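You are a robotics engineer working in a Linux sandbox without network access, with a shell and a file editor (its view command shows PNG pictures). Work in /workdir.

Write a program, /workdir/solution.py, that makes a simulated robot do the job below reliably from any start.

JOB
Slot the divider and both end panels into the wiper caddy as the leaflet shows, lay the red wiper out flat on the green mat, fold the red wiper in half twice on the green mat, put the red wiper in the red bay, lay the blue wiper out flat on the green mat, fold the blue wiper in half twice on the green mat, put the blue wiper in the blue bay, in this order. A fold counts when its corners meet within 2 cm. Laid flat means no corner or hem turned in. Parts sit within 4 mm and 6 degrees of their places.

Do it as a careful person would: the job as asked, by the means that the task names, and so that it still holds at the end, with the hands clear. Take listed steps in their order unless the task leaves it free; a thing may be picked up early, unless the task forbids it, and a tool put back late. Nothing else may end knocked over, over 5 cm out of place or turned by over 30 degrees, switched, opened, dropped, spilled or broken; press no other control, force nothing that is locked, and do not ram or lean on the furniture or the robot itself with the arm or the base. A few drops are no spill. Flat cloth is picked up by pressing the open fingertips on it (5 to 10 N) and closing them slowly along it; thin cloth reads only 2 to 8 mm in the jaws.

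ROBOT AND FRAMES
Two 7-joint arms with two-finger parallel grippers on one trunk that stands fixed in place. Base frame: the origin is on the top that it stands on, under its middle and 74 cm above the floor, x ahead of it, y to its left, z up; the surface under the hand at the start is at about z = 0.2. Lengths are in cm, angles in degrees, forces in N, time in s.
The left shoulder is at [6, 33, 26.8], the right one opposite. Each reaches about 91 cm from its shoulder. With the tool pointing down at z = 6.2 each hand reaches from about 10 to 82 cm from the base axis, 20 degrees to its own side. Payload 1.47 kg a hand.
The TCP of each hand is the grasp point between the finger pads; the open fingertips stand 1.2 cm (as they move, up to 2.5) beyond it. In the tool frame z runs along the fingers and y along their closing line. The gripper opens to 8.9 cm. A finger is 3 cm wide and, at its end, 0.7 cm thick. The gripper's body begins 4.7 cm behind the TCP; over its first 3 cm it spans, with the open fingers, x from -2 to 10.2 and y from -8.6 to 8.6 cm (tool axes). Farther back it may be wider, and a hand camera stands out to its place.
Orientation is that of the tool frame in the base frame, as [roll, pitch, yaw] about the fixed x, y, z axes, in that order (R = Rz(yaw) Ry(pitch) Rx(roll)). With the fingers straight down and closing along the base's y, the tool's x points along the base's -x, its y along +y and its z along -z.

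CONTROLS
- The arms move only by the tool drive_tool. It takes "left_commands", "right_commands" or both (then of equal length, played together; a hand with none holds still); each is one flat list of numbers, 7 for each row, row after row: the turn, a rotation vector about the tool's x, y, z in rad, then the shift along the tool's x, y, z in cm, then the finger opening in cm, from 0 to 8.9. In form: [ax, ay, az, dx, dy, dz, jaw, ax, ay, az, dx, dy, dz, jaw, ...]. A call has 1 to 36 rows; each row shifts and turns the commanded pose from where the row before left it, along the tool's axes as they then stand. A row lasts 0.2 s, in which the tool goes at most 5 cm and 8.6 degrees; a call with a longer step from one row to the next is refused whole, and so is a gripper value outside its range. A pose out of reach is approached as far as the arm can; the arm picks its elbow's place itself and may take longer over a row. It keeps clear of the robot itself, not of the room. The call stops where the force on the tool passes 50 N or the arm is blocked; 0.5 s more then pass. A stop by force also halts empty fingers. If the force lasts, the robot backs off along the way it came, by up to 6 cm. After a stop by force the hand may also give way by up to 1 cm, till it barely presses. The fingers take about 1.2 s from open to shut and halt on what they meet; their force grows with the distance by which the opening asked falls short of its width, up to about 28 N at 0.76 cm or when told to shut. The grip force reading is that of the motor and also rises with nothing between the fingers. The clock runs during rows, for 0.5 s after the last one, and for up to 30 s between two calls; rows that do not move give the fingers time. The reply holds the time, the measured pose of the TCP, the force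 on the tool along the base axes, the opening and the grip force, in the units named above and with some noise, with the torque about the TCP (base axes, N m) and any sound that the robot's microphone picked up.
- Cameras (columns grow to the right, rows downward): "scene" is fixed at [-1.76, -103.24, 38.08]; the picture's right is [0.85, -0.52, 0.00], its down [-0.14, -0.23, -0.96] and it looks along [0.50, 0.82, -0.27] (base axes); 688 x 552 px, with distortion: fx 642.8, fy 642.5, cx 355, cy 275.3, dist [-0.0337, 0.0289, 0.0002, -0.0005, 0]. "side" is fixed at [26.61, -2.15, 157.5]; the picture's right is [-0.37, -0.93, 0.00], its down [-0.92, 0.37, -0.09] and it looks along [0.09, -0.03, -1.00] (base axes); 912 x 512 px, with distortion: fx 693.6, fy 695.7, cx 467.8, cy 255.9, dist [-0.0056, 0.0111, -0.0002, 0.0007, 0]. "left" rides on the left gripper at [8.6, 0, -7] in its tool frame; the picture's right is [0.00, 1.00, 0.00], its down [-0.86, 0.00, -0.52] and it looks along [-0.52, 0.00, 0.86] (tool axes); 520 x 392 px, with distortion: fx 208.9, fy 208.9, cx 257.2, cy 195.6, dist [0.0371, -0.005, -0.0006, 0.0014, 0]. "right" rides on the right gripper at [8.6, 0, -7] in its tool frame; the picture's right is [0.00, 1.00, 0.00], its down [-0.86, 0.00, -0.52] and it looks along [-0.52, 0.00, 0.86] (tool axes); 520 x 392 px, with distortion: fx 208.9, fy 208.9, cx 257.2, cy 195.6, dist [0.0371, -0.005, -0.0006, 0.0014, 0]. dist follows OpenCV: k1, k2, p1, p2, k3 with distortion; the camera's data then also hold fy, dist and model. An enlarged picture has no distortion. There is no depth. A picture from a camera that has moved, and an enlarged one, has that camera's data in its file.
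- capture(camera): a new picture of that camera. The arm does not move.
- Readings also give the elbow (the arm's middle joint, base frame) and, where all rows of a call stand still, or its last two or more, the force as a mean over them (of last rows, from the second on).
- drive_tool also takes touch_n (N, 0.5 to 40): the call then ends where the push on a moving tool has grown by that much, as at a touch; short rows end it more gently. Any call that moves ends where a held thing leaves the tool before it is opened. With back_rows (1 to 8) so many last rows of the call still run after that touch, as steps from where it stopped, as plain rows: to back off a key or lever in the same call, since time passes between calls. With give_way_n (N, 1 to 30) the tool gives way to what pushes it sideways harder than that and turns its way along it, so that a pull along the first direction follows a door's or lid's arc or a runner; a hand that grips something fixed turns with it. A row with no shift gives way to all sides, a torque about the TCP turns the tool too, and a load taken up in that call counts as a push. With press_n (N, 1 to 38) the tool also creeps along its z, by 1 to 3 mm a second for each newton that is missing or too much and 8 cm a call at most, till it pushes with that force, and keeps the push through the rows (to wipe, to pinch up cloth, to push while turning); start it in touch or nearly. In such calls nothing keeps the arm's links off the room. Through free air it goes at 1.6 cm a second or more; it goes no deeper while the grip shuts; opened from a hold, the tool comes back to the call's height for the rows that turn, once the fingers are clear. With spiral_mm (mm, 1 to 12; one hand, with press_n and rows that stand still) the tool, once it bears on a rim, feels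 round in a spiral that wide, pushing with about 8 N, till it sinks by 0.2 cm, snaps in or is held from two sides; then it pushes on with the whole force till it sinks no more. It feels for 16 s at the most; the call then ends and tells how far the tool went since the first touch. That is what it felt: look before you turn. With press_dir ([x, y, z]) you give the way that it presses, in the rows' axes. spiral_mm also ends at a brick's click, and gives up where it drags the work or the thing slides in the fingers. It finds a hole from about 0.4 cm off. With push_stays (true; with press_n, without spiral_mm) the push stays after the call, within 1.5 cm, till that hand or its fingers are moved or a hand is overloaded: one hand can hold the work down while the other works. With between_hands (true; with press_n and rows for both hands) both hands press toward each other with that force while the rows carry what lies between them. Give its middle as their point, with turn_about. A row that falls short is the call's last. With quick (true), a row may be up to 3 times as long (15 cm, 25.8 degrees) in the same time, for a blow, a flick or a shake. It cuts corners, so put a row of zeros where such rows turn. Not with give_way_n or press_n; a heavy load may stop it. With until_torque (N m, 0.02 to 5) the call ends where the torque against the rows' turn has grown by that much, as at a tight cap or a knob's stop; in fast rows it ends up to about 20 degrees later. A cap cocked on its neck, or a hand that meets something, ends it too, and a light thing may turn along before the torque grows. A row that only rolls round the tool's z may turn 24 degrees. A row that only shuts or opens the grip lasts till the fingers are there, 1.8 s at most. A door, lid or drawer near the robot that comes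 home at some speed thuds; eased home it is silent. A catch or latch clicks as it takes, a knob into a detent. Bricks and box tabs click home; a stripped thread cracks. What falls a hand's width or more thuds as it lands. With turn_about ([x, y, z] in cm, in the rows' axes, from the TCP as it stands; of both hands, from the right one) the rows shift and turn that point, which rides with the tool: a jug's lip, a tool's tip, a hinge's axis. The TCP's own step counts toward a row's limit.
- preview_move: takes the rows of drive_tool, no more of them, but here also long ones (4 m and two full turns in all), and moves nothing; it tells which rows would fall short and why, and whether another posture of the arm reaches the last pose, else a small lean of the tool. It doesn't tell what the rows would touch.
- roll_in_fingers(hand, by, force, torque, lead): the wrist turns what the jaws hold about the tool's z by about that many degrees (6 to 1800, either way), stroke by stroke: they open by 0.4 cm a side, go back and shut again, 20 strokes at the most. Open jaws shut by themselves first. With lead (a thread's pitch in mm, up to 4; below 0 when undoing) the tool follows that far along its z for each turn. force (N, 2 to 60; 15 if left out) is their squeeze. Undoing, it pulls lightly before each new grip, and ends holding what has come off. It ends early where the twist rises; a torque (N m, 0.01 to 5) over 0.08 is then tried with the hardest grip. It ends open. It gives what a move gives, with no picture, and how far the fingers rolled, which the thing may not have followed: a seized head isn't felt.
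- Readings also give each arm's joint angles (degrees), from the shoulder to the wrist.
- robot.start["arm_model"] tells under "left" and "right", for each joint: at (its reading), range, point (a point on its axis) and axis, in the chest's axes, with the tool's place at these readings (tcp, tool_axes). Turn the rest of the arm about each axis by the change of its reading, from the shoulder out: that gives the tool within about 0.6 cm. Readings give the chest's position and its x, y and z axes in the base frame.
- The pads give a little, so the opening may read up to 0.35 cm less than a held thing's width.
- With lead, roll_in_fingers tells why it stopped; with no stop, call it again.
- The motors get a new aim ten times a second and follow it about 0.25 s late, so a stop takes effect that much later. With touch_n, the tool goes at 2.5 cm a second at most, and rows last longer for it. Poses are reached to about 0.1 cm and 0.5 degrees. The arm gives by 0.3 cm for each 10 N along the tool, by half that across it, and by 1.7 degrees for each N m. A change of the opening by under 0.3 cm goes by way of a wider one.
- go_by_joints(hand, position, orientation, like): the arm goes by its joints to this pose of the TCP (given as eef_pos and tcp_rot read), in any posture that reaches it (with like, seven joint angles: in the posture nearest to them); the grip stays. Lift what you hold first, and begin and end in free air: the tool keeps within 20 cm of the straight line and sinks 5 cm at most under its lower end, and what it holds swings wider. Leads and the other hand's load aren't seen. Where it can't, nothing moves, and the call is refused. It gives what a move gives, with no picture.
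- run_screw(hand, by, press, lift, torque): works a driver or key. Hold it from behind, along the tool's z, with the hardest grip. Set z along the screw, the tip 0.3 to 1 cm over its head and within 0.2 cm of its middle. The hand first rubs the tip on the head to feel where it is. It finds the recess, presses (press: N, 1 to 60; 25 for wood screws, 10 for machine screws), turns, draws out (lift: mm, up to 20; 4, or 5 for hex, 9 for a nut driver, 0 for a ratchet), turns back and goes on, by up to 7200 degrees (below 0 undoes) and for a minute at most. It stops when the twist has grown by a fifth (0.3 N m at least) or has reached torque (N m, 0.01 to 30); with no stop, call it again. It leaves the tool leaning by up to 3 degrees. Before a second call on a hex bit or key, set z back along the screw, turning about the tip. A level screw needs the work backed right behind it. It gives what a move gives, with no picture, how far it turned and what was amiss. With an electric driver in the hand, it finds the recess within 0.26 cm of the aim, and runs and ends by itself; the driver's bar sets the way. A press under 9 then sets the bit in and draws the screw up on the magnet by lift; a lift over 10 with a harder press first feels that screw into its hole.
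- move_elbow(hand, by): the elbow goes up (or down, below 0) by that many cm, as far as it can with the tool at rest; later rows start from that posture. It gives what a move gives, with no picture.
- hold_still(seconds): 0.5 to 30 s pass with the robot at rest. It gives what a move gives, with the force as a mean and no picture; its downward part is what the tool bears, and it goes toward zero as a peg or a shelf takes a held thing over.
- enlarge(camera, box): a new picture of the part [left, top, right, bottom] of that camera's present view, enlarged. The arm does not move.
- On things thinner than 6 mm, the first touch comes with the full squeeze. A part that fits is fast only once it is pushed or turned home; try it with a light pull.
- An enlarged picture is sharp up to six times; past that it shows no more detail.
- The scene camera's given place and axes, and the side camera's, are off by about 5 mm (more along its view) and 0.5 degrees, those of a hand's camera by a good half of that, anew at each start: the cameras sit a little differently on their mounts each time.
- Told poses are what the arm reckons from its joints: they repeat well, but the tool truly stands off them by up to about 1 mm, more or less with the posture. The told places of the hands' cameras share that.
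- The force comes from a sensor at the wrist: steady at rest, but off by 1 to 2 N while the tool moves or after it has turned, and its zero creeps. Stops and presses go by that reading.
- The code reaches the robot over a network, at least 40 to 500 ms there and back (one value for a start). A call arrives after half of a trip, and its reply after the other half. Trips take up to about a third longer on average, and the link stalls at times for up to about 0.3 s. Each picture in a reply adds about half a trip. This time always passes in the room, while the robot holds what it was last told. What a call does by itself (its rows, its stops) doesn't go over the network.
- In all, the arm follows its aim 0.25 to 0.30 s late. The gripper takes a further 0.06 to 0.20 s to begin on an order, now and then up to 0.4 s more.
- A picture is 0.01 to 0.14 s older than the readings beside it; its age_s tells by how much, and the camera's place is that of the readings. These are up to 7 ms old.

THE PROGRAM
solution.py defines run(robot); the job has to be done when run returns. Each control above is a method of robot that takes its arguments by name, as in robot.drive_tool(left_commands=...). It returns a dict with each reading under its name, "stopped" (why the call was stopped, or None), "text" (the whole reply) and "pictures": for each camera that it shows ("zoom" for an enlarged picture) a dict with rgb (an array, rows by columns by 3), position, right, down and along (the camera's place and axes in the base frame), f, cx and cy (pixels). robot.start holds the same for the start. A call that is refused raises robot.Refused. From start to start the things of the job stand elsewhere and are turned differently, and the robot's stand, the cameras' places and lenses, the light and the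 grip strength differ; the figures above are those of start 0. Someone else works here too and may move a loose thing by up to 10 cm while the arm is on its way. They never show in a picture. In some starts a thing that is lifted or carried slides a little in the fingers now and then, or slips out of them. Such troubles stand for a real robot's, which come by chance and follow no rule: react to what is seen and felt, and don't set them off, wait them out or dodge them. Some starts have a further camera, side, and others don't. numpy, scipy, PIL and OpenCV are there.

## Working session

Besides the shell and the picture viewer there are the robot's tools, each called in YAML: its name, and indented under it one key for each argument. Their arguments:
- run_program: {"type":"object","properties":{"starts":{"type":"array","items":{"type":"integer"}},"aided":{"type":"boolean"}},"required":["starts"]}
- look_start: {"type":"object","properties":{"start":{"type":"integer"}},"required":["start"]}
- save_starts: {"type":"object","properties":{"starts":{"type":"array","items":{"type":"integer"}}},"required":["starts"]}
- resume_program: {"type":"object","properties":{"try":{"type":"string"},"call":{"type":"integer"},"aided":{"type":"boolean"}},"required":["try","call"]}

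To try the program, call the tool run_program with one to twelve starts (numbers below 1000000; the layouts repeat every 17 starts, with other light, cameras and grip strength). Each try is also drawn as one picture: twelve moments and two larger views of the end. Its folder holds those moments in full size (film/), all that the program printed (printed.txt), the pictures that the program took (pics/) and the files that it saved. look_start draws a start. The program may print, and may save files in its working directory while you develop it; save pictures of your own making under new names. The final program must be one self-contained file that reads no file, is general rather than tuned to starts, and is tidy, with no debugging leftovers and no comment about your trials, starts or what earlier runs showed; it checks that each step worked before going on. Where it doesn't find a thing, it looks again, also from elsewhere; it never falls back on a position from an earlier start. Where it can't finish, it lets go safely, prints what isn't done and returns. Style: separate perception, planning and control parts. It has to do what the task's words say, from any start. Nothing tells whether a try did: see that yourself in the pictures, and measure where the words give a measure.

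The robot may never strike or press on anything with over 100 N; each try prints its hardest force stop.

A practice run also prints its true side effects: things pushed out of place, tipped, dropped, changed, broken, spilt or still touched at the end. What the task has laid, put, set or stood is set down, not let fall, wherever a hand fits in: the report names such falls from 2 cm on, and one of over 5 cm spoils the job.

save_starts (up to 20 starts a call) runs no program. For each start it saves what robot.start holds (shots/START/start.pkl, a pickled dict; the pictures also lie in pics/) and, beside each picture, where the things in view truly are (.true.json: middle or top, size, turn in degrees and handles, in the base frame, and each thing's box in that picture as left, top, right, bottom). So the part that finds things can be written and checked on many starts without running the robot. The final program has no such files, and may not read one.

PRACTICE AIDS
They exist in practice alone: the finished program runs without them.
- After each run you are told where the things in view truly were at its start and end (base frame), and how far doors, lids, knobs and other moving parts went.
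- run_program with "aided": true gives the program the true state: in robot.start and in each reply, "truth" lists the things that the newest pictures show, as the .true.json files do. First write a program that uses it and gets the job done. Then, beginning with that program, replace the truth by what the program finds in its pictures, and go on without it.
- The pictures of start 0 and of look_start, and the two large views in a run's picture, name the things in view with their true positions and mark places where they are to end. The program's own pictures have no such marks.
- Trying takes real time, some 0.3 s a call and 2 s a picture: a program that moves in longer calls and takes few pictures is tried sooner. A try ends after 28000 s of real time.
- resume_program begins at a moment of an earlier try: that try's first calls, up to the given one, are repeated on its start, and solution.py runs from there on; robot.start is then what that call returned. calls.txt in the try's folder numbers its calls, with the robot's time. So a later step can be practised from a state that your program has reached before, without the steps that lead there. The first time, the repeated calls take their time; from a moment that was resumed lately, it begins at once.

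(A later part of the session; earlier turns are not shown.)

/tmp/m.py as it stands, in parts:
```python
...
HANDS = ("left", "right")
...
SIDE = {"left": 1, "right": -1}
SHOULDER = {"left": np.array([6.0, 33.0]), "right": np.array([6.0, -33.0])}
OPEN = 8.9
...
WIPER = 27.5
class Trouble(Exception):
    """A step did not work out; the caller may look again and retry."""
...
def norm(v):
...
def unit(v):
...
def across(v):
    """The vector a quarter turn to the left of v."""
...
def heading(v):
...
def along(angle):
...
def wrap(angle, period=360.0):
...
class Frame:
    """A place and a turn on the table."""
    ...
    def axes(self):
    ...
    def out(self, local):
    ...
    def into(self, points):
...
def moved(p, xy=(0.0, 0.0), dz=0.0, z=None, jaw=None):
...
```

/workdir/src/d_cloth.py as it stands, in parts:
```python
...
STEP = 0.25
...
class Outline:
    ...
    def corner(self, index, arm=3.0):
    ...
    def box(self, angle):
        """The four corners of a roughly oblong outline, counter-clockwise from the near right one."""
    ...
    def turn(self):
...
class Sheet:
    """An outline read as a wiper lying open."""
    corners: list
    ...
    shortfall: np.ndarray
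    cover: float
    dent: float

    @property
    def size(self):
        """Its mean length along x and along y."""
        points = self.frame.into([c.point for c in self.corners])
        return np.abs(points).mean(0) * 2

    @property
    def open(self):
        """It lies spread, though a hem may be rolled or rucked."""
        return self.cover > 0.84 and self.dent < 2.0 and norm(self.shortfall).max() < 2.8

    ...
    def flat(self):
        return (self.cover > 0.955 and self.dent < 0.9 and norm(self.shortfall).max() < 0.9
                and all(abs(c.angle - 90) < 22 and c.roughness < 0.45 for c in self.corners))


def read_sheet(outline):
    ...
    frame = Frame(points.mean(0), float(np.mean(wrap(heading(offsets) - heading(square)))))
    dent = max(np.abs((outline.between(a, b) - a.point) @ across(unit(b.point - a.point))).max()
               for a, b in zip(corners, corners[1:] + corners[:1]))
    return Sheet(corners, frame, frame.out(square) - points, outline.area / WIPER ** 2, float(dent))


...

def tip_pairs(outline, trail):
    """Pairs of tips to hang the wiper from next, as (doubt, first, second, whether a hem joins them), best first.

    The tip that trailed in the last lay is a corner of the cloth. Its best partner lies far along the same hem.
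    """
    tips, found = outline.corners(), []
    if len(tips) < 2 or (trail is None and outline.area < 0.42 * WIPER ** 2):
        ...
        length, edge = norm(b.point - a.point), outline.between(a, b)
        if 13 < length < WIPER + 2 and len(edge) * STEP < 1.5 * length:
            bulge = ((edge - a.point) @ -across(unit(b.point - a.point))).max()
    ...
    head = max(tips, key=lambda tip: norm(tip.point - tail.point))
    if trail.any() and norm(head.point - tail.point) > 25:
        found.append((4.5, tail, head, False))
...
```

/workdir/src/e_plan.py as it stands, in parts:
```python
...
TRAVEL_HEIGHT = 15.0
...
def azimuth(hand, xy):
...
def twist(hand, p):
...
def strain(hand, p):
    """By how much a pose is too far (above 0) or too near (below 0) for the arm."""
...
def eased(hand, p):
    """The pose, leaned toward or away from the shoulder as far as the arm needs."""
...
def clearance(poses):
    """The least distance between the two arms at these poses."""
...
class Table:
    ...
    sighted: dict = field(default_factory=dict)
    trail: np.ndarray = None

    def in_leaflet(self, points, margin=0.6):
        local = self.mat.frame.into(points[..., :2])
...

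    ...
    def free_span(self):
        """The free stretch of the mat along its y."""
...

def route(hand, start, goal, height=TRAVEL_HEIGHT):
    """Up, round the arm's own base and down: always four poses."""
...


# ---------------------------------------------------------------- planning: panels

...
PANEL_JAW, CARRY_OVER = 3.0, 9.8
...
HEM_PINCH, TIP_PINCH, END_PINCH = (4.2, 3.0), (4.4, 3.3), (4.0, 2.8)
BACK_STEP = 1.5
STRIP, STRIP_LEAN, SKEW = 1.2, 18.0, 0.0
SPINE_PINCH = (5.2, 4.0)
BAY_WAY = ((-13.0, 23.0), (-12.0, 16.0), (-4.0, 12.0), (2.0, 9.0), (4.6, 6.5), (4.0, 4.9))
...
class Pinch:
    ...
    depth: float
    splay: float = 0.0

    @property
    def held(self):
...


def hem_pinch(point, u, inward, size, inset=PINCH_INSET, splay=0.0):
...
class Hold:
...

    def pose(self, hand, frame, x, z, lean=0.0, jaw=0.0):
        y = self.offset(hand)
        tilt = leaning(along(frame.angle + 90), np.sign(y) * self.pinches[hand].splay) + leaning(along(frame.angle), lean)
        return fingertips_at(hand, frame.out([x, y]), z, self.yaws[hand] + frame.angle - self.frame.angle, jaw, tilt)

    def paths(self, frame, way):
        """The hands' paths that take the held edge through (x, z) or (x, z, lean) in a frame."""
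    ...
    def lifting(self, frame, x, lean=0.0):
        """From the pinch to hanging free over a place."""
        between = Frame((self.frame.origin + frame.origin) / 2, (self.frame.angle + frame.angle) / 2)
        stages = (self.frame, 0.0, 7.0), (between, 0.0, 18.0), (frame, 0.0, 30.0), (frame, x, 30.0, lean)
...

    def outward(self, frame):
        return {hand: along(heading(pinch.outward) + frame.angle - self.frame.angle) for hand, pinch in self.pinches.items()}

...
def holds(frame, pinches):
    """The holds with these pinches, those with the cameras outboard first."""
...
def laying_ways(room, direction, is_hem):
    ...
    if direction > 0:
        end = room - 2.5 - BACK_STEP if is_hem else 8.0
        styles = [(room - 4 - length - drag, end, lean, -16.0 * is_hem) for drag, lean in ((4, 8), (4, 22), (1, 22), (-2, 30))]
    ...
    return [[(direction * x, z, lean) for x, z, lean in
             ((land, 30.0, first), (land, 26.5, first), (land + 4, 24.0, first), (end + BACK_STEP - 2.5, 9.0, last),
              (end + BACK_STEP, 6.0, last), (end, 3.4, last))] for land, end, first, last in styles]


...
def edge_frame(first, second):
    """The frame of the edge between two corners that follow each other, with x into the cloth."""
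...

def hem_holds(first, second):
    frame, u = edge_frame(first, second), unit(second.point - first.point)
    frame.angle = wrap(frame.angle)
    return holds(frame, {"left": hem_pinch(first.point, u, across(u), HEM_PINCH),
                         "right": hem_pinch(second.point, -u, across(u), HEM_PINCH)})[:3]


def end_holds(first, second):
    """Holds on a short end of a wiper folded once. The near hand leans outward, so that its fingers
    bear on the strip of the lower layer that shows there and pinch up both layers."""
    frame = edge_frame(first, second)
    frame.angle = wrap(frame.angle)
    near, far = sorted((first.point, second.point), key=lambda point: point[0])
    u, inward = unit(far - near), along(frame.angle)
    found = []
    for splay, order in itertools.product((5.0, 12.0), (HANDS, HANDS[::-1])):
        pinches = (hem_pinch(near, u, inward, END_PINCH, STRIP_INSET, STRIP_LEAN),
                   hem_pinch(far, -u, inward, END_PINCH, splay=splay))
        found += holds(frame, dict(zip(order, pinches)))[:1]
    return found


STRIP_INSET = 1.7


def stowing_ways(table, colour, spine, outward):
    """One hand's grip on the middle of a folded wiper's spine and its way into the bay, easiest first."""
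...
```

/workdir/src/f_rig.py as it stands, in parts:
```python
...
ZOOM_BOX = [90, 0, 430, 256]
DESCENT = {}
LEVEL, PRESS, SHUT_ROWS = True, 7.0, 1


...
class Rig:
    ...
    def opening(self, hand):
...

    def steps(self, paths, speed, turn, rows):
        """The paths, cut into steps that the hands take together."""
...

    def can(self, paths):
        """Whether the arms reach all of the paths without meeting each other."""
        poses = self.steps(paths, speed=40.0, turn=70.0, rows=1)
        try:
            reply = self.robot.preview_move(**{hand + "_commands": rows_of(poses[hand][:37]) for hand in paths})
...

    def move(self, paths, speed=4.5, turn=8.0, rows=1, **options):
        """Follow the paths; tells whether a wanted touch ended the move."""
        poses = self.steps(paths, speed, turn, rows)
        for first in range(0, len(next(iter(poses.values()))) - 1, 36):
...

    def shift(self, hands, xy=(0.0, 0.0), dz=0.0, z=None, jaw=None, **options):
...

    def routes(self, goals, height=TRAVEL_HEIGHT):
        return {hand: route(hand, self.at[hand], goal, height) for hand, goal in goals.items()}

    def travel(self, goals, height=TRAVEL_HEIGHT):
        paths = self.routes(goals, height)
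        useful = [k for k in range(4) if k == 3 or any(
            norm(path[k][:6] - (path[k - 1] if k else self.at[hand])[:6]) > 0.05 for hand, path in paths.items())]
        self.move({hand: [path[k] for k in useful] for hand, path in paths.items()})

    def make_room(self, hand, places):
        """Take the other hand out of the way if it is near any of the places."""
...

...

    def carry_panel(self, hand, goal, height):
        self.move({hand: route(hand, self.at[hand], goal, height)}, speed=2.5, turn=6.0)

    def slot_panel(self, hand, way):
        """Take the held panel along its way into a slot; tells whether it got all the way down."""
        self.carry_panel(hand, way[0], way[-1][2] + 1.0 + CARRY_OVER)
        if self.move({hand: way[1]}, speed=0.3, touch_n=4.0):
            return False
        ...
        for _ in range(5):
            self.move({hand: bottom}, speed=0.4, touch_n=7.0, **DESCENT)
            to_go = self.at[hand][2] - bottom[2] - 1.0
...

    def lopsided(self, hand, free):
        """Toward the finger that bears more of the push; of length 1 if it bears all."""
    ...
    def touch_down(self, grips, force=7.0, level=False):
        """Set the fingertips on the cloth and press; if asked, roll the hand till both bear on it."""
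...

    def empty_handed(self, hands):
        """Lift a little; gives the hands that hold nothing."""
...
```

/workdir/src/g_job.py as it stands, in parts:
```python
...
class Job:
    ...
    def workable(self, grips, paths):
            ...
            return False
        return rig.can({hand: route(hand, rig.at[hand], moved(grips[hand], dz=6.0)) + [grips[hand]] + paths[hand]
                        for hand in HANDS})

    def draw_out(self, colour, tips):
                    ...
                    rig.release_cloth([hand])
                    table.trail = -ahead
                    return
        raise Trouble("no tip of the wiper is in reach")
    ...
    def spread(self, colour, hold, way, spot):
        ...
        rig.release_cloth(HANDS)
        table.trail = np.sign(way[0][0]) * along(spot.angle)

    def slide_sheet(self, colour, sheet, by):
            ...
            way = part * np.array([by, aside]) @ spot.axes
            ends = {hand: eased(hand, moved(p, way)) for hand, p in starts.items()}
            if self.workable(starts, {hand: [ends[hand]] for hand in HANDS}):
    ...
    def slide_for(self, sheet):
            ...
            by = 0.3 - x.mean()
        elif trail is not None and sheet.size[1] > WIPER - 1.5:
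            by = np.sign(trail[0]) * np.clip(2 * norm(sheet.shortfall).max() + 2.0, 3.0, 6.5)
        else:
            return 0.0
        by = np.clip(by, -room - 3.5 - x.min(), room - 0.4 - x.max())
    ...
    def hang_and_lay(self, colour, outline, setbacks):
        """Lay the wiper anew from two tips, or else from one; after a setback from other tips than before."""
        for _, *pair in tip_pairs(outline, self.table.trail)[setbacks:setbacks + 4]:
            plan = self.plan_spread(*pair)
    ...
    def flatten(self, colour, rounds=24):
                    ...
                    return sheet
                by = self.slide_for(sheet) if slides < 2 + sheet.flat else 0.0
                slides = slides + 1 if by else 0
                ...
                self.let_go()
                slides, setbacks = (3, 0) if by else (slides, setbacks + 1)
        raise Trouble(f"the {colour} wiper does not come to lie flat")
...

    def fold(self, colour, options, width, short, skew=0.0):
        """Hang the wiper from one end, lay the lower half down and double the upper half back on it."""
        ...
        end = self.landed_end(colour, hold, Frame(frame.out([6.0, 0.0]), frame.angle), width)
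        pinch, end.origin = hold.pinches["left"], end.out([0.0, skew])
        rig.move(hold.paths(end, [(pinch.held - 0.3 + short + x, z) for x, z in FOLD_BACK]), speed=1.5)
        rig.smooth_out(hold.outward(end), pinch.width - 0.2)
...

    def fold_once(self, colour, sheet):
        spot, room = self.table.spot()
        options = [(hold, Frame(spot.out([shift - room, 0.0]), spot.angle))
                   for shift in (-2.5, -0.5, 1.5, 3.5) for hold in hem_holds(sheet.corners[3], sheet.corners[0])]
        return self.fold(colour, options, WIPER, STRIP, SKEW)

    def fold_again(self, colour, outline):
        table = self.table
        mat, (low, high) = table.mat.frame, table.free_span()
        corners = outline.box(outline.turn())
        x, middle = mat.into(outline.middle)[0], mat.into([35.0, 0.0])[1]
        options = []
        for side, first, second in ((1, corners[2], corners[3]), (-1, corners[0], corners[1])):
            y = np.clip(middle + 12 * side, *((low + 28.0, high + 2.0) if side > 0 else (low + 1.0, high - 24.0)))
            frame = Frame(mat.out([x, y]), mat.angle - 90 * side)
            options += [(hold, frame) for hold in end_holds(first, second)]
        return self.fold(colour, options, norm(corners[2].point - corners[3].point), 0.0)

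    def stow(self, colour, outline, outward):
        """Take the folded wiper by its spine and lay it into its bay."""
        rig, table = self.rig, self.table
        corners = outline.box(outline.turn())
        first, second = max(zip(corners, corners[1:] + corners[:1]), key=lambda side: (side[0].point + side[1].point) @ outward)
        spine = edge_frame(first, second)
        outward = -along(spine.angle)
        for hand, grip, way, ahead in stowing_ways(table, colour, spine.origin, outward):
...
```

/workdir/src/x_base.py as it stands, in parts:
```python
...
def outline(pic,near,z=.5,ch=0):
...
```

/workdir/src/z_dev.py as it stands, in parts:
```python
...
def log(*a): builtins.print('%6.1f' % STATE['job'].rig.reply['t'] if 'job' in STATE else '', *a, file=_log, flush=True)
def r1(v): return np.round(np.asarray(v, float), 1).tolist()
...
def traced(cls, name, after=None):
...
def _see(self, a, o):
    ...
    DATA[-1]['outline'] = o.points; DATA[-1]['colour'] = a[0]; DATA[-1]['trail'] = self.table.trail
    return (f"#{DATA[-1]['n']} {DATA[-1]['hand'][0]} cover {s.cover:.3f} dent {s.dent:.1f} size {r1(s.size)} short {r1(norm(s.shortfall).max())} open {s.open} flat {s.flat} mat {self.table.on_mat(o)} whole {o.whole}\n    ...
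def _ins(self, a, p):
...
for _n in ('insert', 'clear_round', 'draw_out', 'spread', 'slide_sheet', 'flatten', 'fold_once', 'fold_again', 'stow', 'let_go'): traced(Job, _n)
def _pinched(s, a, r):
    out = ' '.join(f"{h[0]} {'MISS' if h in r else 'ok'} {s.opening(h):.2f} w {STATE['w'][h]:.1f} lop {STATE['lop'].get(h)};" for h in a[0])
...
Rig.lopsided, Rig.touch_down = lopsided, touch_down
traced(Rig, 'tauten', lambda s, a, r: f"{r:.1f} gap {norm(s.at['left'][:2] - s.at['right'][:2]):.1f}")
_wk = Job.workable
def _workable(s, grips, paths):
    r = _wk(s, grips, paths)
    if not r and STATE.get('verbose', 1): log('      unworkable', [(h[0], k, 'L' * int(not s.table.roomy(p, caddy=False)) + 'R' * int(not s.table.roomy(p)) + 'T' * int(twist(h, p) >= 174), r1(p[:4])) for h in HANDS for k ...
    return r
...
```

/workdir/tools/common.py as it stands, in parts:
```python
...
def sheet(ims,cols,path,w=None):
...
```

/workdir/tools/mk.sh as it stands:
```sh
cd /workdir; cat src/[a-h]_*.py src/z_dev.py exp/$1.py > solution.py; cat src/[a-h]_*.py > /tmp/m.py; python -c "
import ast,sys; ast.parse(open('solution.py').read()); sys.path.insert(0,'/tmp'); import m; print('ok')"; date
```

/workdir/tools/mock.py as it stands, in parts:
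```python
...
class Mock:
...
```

```bash
cd /workdir; cp -r src old/src_029pre; python - <<'EOF'
import re
def sub(path, old, new, count=1):
    s = open(path).read()
    assert old in s, (path, old[:60])
    open(path, 'w').write(s.replace(old, new, count))
def between(path, a, b, new):
    s = open(path).read(); i = s.index(a); j = s.index(b, i) if b else len(s)
    open(path, 'w').write(s[:i] + new + s[j:])

# ---- cloth perception
D = 'src/d_cloth.py'
sub(D, '''    cover: float
    dent: float

''', '''    cover: float
    dents: np.ndarray

    @property
    def dent(self):
        """How far its sides (right, far, left, near) are from straight at the worst."""
        return float(self.dents.max())

''')
sub(D, "return self.cover > 0.84 and self.dent < 2.0 and norm(self.shortfall).max() < 2.8", "return self.cover > 0.81 and self.dent < 2.5 and norm(self.shortfall).max() < 3.2")
sub(D, "self.dent < 0.9 and norm", "self.dent < 1.0 and norm")
sub(D, '''    dent = max(np.abs((outline.between(a, b) - a.point) @ across(unit(b.point - a.point))).max()
               for a, b in zip(corners, corners[1:] + corners[:1]))
    return Sheet(corners, frame, frame.out(square) - points, outline.area / WIPER ** 2, float(dent))''',
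'''    dents = [np.abs((outline.between(a, b) - a.point) @ across(unit(b.point - a.point))).max()
             for a, b in zip(corners, corners[1:] + corners[:1])]
    return Sheet(corners, frame, frame.out(square) - points, outline.area / WIPER ** 2, np.array(dents))''')
sub(D, "def tip_pairs(outline, trail):", "def tip_pairs(outline, trail, furled):")
sub(D, '''Its best partner lies far along the same hem.
    """''', '''Its best partner lies far along the same hem.
    A wiper that was hung from one tip is furled, and few of its tips are corners: it is hung by its two ends.
    """''')
sub(D, "        if 13 < length < WIPER + 2 and len(edge) * STEP < 1.5 * length:",
 "        sure = length > 17 and max(a.doubt, b.doubt) < 1.0\n        if 13 < length < WIPER + 2 and len(edge) * STEP < 1.5 * length and (sure or not furled):")
sub(D, "norm(head.point - tail.point) > 25:", "norm(head.point - tail.point) > (21 if furled else 25):")

# ---- planning
E = 'src/e_plan.py'
sub(E, "    trail: np.ndarray = None\n", "    trail: np.ndarray = None\n    furled: bool = False\n")
between(E, "def route(hand", "# ---------------------------------------------------------------- planning: panels", '''def outside(hand, p, radius):
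    """The pose, moved away from the arm's base till it is at least so far from it."""
    offset = p[:2] - SHOULDER[hand]
    return moved(p, max(0.0, radius - norm(offset)) * unit(offset))


def route(hand, start, goal, height=TRAVEL_HEIGHT, aside=0.0):
    """Up, out to the arm's own side if asked, round its base and down: always six poses."""
    up, over = moved(start, z=max(start[2], height)), moved(goal, z=max(goal[2], height))
    radius = min(norm(up[:2] - SHOULDER[hand]), norm(over[:2] - SHOULDER[hand]), 30.0)
    away, beside = (outside(hand, moved(p, (0.0, SIDE[hand] * aside)), radius) for p in (up, over))
    for p, near in ((away, up), (beside, over)):
        p[3] += azimuth(hand, p) - azimuth(hand, near) if twist(hand, p) > max(160, twist(hand, near)) else 0.0
    return [up, away, outside(hand, (away + beside) / 2, radius), beside, over, goal]


''')
sub(E, "BACK_STEP = 1.5\nSTRIP, STRIP_LEAN, SKEW = 1.2, 18.0, 0.0\n", "STRIP, STRIP_LEAN, STRIP_INSET = 1.2, 18.0, 1.7\n")
sub(E, "\n\nSTRIP_INSET = 1.7\n", "")
sub(E, "end = room - 2.5 - BACK_STEP if is_hem else 8.0", "end = room - 2.5 if is_hem else 8.0")
sub(E, '''(end + BACK_STEP - 2.5, 9.0, last),
              (end + BACK_STEP, 6.0, last), (end, 3.4, last))]''', '''(end - 2.5, 9.0, last),
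              (end, 6.0, last), (end, 3.4, last))]''')
sub(E, "    splay: float = 0.0\n", "    splay: float = 0.0\n    layered: bool = False\n")
sub(E, '''    def pose(self, hand, frame, x, z, lean=0.0, jaw=0.0):''', '''    def turn(self, frame):
        return wrap(frame.angle - self.frame.angle)

    def pose(self, hand, frame, x, z, lean=0.0, jaw=0.0):''')
sub(E, "self.yaws[hand] + frame.angle - self.frame.angle, jaw, tilt)", "self.yaws[hand] + self.turn(frame), jaw, tilt)")
sub(E, "(self.frame.angle + frame.angle) / 2)", "self.frame.angle + self.turn(frame) / 2)")
sub(E, "along(heading(pinch.outward) + frame.angle - self.frame.angle)", "along(heading(pinch.outward) + self.turn(frame))")
between(E, "def hem_holds(", "def stowing_ways", '''def hem_holds(first, second):
    """Holds on the hem between two corners that follow each other."""
    edge, u = edge_frame(first, second), unit(second.point - first.point)
    pinches = [hem_pinch(corner.point, way, across(u), HEM_PINCH) for corner, way in ((first, u), (second, -u))]
    pinches.sort(key=lambda pinch: -pinch.place[1])
    return holds(Frame(edge.out([HEM_PINCH[1], 0.0]), edge.angle), dict(zip(HANDS, pinches)))[:3]


def end_holds(first, second, spineward):
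    """Holds on a short end of a wiper folded once. The hands are close, so they lean apart."""
    edge = edge_frame(first, second)
    hems, spine = sorted((first.point, second.point), key=lambda point: point @ spineward)
    u, inward, found = unit(spine - hems), along(edge.angle), []
    for splays, order in itertools.product(END_SPLAYS, (HANDS, HANDS[::-1])):
        pinches = (replace(hem_pinch(hems, u, inward, END_PINCH, STRIP_INSET, splays[0]), layered=True),
                   hem_pinch(spine, -u, inward, END_PINCH, splay=splays[1]))
        found += holds(Frame(edge.out([END_PINCH[1], 0.0]), edge.angle), dict(zip(order, pinches)))[:1]
    return found


END_SPLAYS = ((8.0, 8.0), (12.0, 4.0), (4.0, 12.0), (12.0, 12.0))


''')

# ---- control
F = 'src/f_rig.py'
sub(F, "DESCENT = {}\nLEVEL, PRESS, SHUT_ROWS = True, 7.0, 1\n", "PINCH_PRESS = 7.0\nARMS_APART = 2.4\n")
between(F, "    def steps(self", "    def can(", '''    def steps(self, paths, speed, turn, rows=0):
        """The paths, cut into steps that the hands take together."""
        poses = {hand: [self.at[hand]] for hand in paths}
        for goals in zip(*(np.atleast_2d(path) for path in paths.values())):
            gaps = [goal - poses[hand][-1] for hand, goal in zip(paths, goals)]
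            count = max(max(norm(gap[:3]) / speed, (abs(gap[3]) + norm(gap[4:6])) / turn, abs(gap[6]) / OPEN) for gap in gaps)
            count = max(rows, int(np.ceil(count - 1e-3)))
            for hand, gap, goal in zip(paths, gaps, goals):
                poses[hand] += [goal - gap * k / count for k in reversed(range(count))]
        return {hand: path if len(path) > 1 else path * 2 for hand, path in poses.items()}

    def apart(self, paths):
        """How near the arms come to each other on the paths; starting out from nearer than usual is allowed for."""
        poses = self.steps(paths, speed=4.0, turn=15.0)
        gaps = [clearance({**self.at, **dict(zip(poses, step))}) for step in zip(*poses.values())]
        return min(gaps) + max(0.0, ARMS_APART + 0.3 - gaps[0])

''')
sub(F, '''        poses = self.steps(paths, speed=40.0, turn=70.0, rows=1)
''', '''        if self.apart(paths) < ARMS_APART:
            return False
        poses = self.steps(paths, speed=40.0, turn=70.0)
''')
sub(F, '''    def move(self, paths, speed=4.5, turn=8.0, rows=1, **options):
        """Follow the paths; tells whether a wanted touch ended the move."""
''', '''    def move(self, paths, speed=4.5, turn=8.0, rows=0, **options):
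        """Follow the paths; tells whether a wanted touch ended the move."""
        if self.apart(paths) < ARMS_APART / 2:
            raise Trouble("the arms would come too close to each other")
''')
between(F, "    def routes(", "    def make_room", '''    def routes(self, goals, height=TRAVEL_HEIGHT):
        """Paths to the goals: straight, or by way of each arm's own side where that keeps the arms apart."""
        options = [{hand: route(hand, self.at[hand], goal, height, aside) for hand, goal in goals.items()}
                   for aside in (0.0, 14.0)]
        return max(options, key=lambda paths: round(min(self.apart(paths), ARMS_APART + 2), 1))

    def travel(self, goals, height=TRAVEL_HEIGHT):
        self.move(self.routes(goals, height))

''')
between(F, "    def carry_panel(", "    def slot_panel", '''    def carry_panel(self, hand, goal, height):
        """Carry the held panel over to a pose and lower it there; tells whether it met something on the way down."""
        self.move({hand: route(hand, self.at[hand], goal, height)[:-1]}, speed=2.5, turn=6.0)
        self.shift([hand], rows=2)
        return self.move({hand: goal}, speed=0.5, touch_n=5.0)

''')
sub(F, '''        self.carry_panel(hand, way[0], way[-1][2] + 1.0 + CARRY_OVER)
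        if self.move({hand: way[1]}, speed=0.3, touch_n=4.0):''', '''        if self.carry_panel(hand, way[0], way[-1][2] + 1.0 + CARRY_OVER) or self.move({hand: way[1]}, speed=0.3, touch_n=4.0):''')
sub(F, ", touch_n=7.0, **DESCENT)", ", touch_n=7.0)")
between(F, "    def lopsided(", "    def empty_handed", '''    def touch_down(self, grips, force=PINCH_PRESS):
        """Set the fingertips on the cloth and press."""
        self.travel({hand: moved(p, dz=6.0) for hand, p in grips.items()})
        self.move({hand: [moved(p, dz=1.5), p] for hand, p in grips.items()}, speed=2.5, rows=2)
        self.shift(grips, rows=3, press_n=force)

    def pinch(self, grips, outward):
        """Pinch up the cloth; a hand that comes up empty tries again a little farther in."""
        for deeper, wider in ((0.0, 0.0), (0.5, -0.6), (1.6, 1.4)):
            self.touch_down({hand: moved(p, -deeper * outward[hand], jaw=p[6] + wider) for hand, p in grips.items()})
            self.shift(grips, dz=-0.01, jaw=0.0, rows=9, press_n=PINCH_PRESS)
            grips = {hand: grips[hand] for hand in self.empty_handed(grips)}
            if not grips:
                return
            self.shift(grips, dz=2.0, jaw=3.0)
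        raise Trouble("the pinch missed the cloth")

''')

# ---- job
G = 'src/g_job.py'
sub(G, '''        return rig.can({hand: route(hand, rig.at[hand], moved(grips[hand], dz=6.0)) + [grips[hand]] + paths[hand]
                        for hand in HANDS})''', '''        routes = rig.routes({hand: moved(p, dz=6.0) for hand, p in grips.items()})
        return rig.can({hand: routes[hand] + [grips[hand]] + paths[hand] for hand in HANDS})''')
sub(G, "                    table.trail = -ahead\n", "                    table.trail, table.furled = -ahead, True\n")
sub(G, "        table.trail = np.sign(way[0][0]) * along(spot.angle)", "        table.trail, table.furled = np.sign(way[0][0]) * along(spot.angle), False")
sub(G, "tip_pairs(outline, self.table.trail)[", "tip_pairs(outline, self.table.trail, self.table.furled)[")
sub(G, '''            ends = {hand: eased(hand, moved(p, way)) for hand, p in starts.items()}''',
 '''            ends = {hand: eased(hand, moved(p, way + SIDE[hand] * DIVERGE * norm(way) * spot.axes[1])) for hand, p in starts.items()}''')
sub(E, "SPINE_PINCH =", "DIVERGE = 0.12\nSPINE_PINCH =")
sub(G, '''        elif trail is not None and sheet.size[1] > WIPER - 1.5:
            by = np.sign(trail[0]) * np.clip(2 * norm(sheet.shortfall).max() + 2.0, 3.0, 6.5)
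        else:
            return 0.0''', '''        elif sheet.size[1] < WIPER - 1.5:
            return 0.0
        elif sheet.size[0] > WIPER - 0.8:
            by = 2.5 * np.sign(sheet.dents[3] - sheet.dents[1])
        elif trail is not None:
            by = np.sign(trail[0]) * np.clip(1.3 * np.ptp(sheet.frame.axes[0] @ sheet.shortfall.T) + 1.0, 3.0, 7.0)
        else:
            return 0.0''')
sub(G, "slides < 2 + sheet.flat", "slides < 3 + sheet.flat")
sub(G, "slides, setbacks = (3, 0) if by", "slides, setbacks = (4, 0) if by")
sub(G, "def fold(self, colour, options, width, short, skew=0.0):", "def fold(self, colour, options, width, short):")
sub(G, '''        pinch, end.origin = hold.pinches["left"], end.out([0.0, skew])
''', '''        pinch = hold.pinches["left"]
''')
between(G, "    def fold_once(", "    def stow(", '''    def fold_once(self, colour, sheet):
        """Fold the near half over, or else the far one; gives the frame of the hems, with x toward the spine."""
        spot, room = self.table.spot()
        near, far = hem_holds(sheet.corners[3], sheet.corners[0]), hem_holds(sheet.corners[1], sheet.corners[2])
        ways = [(near, shift - room, 0) for shift in (1.5, -0.5, 3.5, -2.5)] + [(far, room - shift, 180) for shift in (3.5, 1.2)]
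        options = [(hold, Frame(spot.out([x, 0.0]), spot.angle + turn)) for found, x, turn in ways for hold in found
                   if all(norm(p[4:6]) < 1 for p in hold.grips().values())]
        return self.fold(colour, options, WIPER, STRIP)

    def fold_again(self, colour, outline, spineward):
        table = self.table
        mat, (low, high) = table.mat.frame, table.free_span()
        corners = outline.box(outline.turn())
        x, middle = mat.into(outline.middle)[0], mat.into([35.0, 0.0])[1]
        options = []
        for side, first, second in ((1, corners[2], corners[3]), (-1, corners[0], corners[1])):
            y = np.clip(middle + 12 * side, *((low + 28.0, high + 2.0) if side > 0 else (low + 1.0, high - 24.0)))
            frame = Frame(mat.out([x, y]), mat.angle - 90 * side)
            options += [(hold, frame) for hold in end_holds(first, second, spineward)
                        if all(strain(hand, p) == 0 and abs(norm(p[4:6]) - hold.pinches[hand].splay) < 0.5
                               for hand, p in hold.grips().items())]
        options.sort(key=lambda option: sum(pinch.splay ** 2 for pinch in option[0].pinches.values()))
        return self.fold(colour, options, norm(corners[2].point - corners[3].point), 0.0)

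''')

# ---- dev harness
Z = 'src/z_dev.py'
between(Z, "def _pinched(", "traced(Rig, 'tauten'", '''traced(Rig, 'empty_handed', lambda s, a, r: ' '.join(f"{h[0]} {'MISS' if h in r else 'ok'} {s.opening(h):.2f};" for h in a[0]))
''')
sub(Z, "dent {s.dent:.1f} size", "dent {r1(s.dents)} size")
sub(Z, "    if not r and STATE.get('verbose', 1): log('      unworkable', [", "    if not r and STATE.get('verbose', 1): log('      unworkable', r1(min(clearance({h: ([grips[h]] + paths[h])[k] for h in HANDS}) for k in range(1 + len(paths['left'])))), [")
EOF
cat tools/mock.py; cat tools/mk.sh
```

```text
import sys,os,importlib.util; sys.path.insert(0,'/workdir/tools')
from common import *
from scipy.spatial.transform import Rotation as R
os.makedirs('/tmp/mock',exist_ok=True); os.chdir('/tmp/mock')
spec=importlib.util.spec_from_file_location('sol','/workdir/solution.py'); S=importlib.util.module_from_spec(spec); sys.modules['sol']=S; spec.loader.exec_module(S)
class Mock:
    class Refused(Exception): pass
    def __init__(s,i):
        s.start=start(i); s.T=truth(i); s.t=0; s.p={h:np.array(s.start[h+'_eef_pos']) for h in S.HANDS}; s.R={h:R.from_euler('xyz',s.start[h+'_tcp_rot'],degrees=True) for h in S.HANDS}
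        s.j={h:8.9 for h in S.HANDS}; s.stage={'red':0,'blue':0}; s.cad=np.array(s.get('wiper caddy')[0]['centre'][:2]); s.cloth={}; s.held=None
        for c in s.stage: m=np.array(s.get(c+' wiper')[0]['centre'][:2]); s.cloth[c]=m+np.array([[8,-9],[8,-2],[5,5],[-2,9],[-7,2],[-4,-6],[1,-9]])
    def get(s,n): return [t for t in s.T if t['name']==n]
    def reply(s,stop=None):
        r={'t':s.t,'stopped':stop,'text':'t: ','pictures':{}}
        for h in S.HANDS: r.update({h+'_eef_pos':s.p[h].tolist(),h+'_tcp_rot':s.R[h].as_euler('xyz',degrees=True).tolist(),h+'_opening':max(s.j[h],.22),h+'_force':[0,0,0],h+'_moment':[0,0,0],h+'_grip_force':1})
        return r
    def drive_tool(s,**k):
        for h in S.HANDS:
            if h+'_commands' in k:
                rows=np.reshape(k[h+'_commands'],(-1,7)); assert 1<=len(rows)<=36; q=3 if k.get('quick') else 1
                for r in rows:
                    assert np.linalg.norm(r[3:6])<=5*q and np.degrees(np.linalg.norm(r[:3]))<=8.6*q,r
                    s.p[h]=s.p[h]+s.R[h].apply(r[3:6]); s.R[h]=s.R[h]*R.from_rotvec(r[:3])
                    if s.j[h]>0 and r[6]==0 and s.p[h][2]>4: s.held=min([t for t in s.T if t['name'].startswith('caddy ')],key=lambda t:np.linalg.norm(t['centre'][:2]-s.p[h][:2]))
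                    if s.held and s.j[h]==0 and r[6]>0: (s.held.update(centre=[s.p[h][0],s.cad[1],3],yaw=90,foot_top_z=[.6,0]) if abs(s.p[h][1]-s.cad[1])<9 else s.held.update(centre=[s.p[h][0],s.p[h][1],3],yaw=float(S.heading(s.R[h].apply([1,0,0]))))); s.held=None
                    s.j[h]=r[6]
        s.t+=.2*len(rows)+.6; return s.reply()
    def preview_move(s,**k): return {'text':'every row is in reach'}
    def pic(s,h,f,cx,cy):
        ax=s.R[h].apply([[0,1,0],[-.857,0,-.515],[-.515,0,.857]]); o=s.p[h]+s.R[h].apply([8.6,0,-7]); im=np.full((392,520,3),110,np.uint8)
        def poly(P,z,col):
            P=np.array(P,float); P=P if P.shape[1]==3 else S.lift(P,z); P=np.concatenate([np.linspace(a,b,20) for a,b in zip(P,np.roll(P,-1,0))]); c=(P-o)@ax.T; c[:,2]=np.maximum(c[:,2],1)
            cv2.fillPoly(im,[np.int32(np.clip(c[:,:2]/c[:,2:]*f+[cx,cy],-9000,9000)*16)],col,cv2.LINE_AA,4)
        Q=np.array([[-1,-1],[1,-1],[1,1],[-1,1]]); poly(s.cad+[5.8,22]+Q*[25.8,32.5],.2,(55,90,60)); poly(s.cad+Q*[19.5,9.3],.6,(125,125,125))
        poly(s.cad+[-8.9,0]+Q*[5.5,6.5],.6,(170,60,50)); poly(s.cad+[8.9,0]+Q*[5.5,6.5],.6,(55,90,150))
        L=s.get('wiper caddy leaflet')[0]; F=S.Frame(np.array(L['centre'][:2]),L['yaw']%180-90); poly(S.lift(F.out(Q*[9.6,21]),[.2,20,20,.2]),0,(200,190,170))
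        for t in s.T:
            if t['name'].startswith('caddy '):
                F=S.Frame(np.array(t['centre'][:2]),t['yaw']); z=t['foot_top_z'][0]; H=t['size'][2]; poly(F.out(Q*[7.5,1.4]),z+.25,(190,190,190)); poly(S.lift(F.out(Q*[8.9,0]),[z,z,z+H,z+H]),0,(90,90,90)); poly(F.out(Q*[8.9,.15]),z+H,(230,230,230))
        for c,col in (('red',(170,60,55)),('blue',(55,90,150))): poly(s.cloth[c],.45,col)
        return dict(rgb=im,position=o,right=ax[0],down=ax[1],along=ax[2],f=f,cx=cx,cy=cy)
    def capture(s,camera): return {'pictures':{camera:s.pic(camera,209,257,196)}}
    def enlarge(s,camera,box):
        if camera=='scene': camera='left'
        k=520/(box[2]-box[0]); return {'pictures':{'zoom':s.pic(camera,209*k,(257-box[0])*k,(196-box[1])*k)}}
M=Mock(int(sys.argv[1])); Q=np.array([[-1,-1],[1,-1],[1,1],[-1,1.]])
def hook(name,fn,before=False):
    if not hasattr(S.Job,name): return
    f=getattr(S.Job,name)
    def g(self,*a,**k):
        if before: fn(self,a,None)
        r=f(self,*a,**k)
        if not before: fn(self,a,r)
        return r
    setattr(S.Job,name,g)
def setc(c,P): M.cloth[c]=P; M.last=c
sp=lambda j:j.table.spot()[0]
hook('draw_out',lambda j,a,r:setc(a[0],j.table.mat.frame.out([[15,0],[8.5,-25],[15,-37],[21.5,-25]])))
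def spr(j,a,r):
    n=M.stage[a[0]]; M.stage[a[0]]+=1
    setc(a[0],sp(j).out([[[-9,0],[9,-18],[9,18]],Q*[12.5,13.75]+[-4,0],Q*13.75+[-3,0],Q*13.75][min(n,3) if n!=1 else 1]))
hook('spread',spr)
hook('slide_sheet',lambda j,a,r:setc(a[0],M.cloth[a[0]]+[a[2],0]))
hook('landed_end',lambda j,a,r:setc(a[0],a[2].out((Q+[1,0])*[7,a[3]/2])),True)
hook('fold_once',lambda j,a,r:setc(a[0],r.out((Q+[1,0])*[6.9,13.75])))
hook('fold_again',lambda j,a,r:setc(a[0],r.out((Q+[1,0])*[6.9,6.9])))
S.run(M); print(open('log.txt').read())
cd /workdir; cat src/[a-h]_*.py src/z_dev.py exp/$1.py > solution.py; cat src/[a-h]_*.py > /tmp/m.py; python -c "
import ast,sys; ast.parse(open('solution.py').read()); sys.path.insert(0,'/tmp'); import m; print('ok')"; date
```

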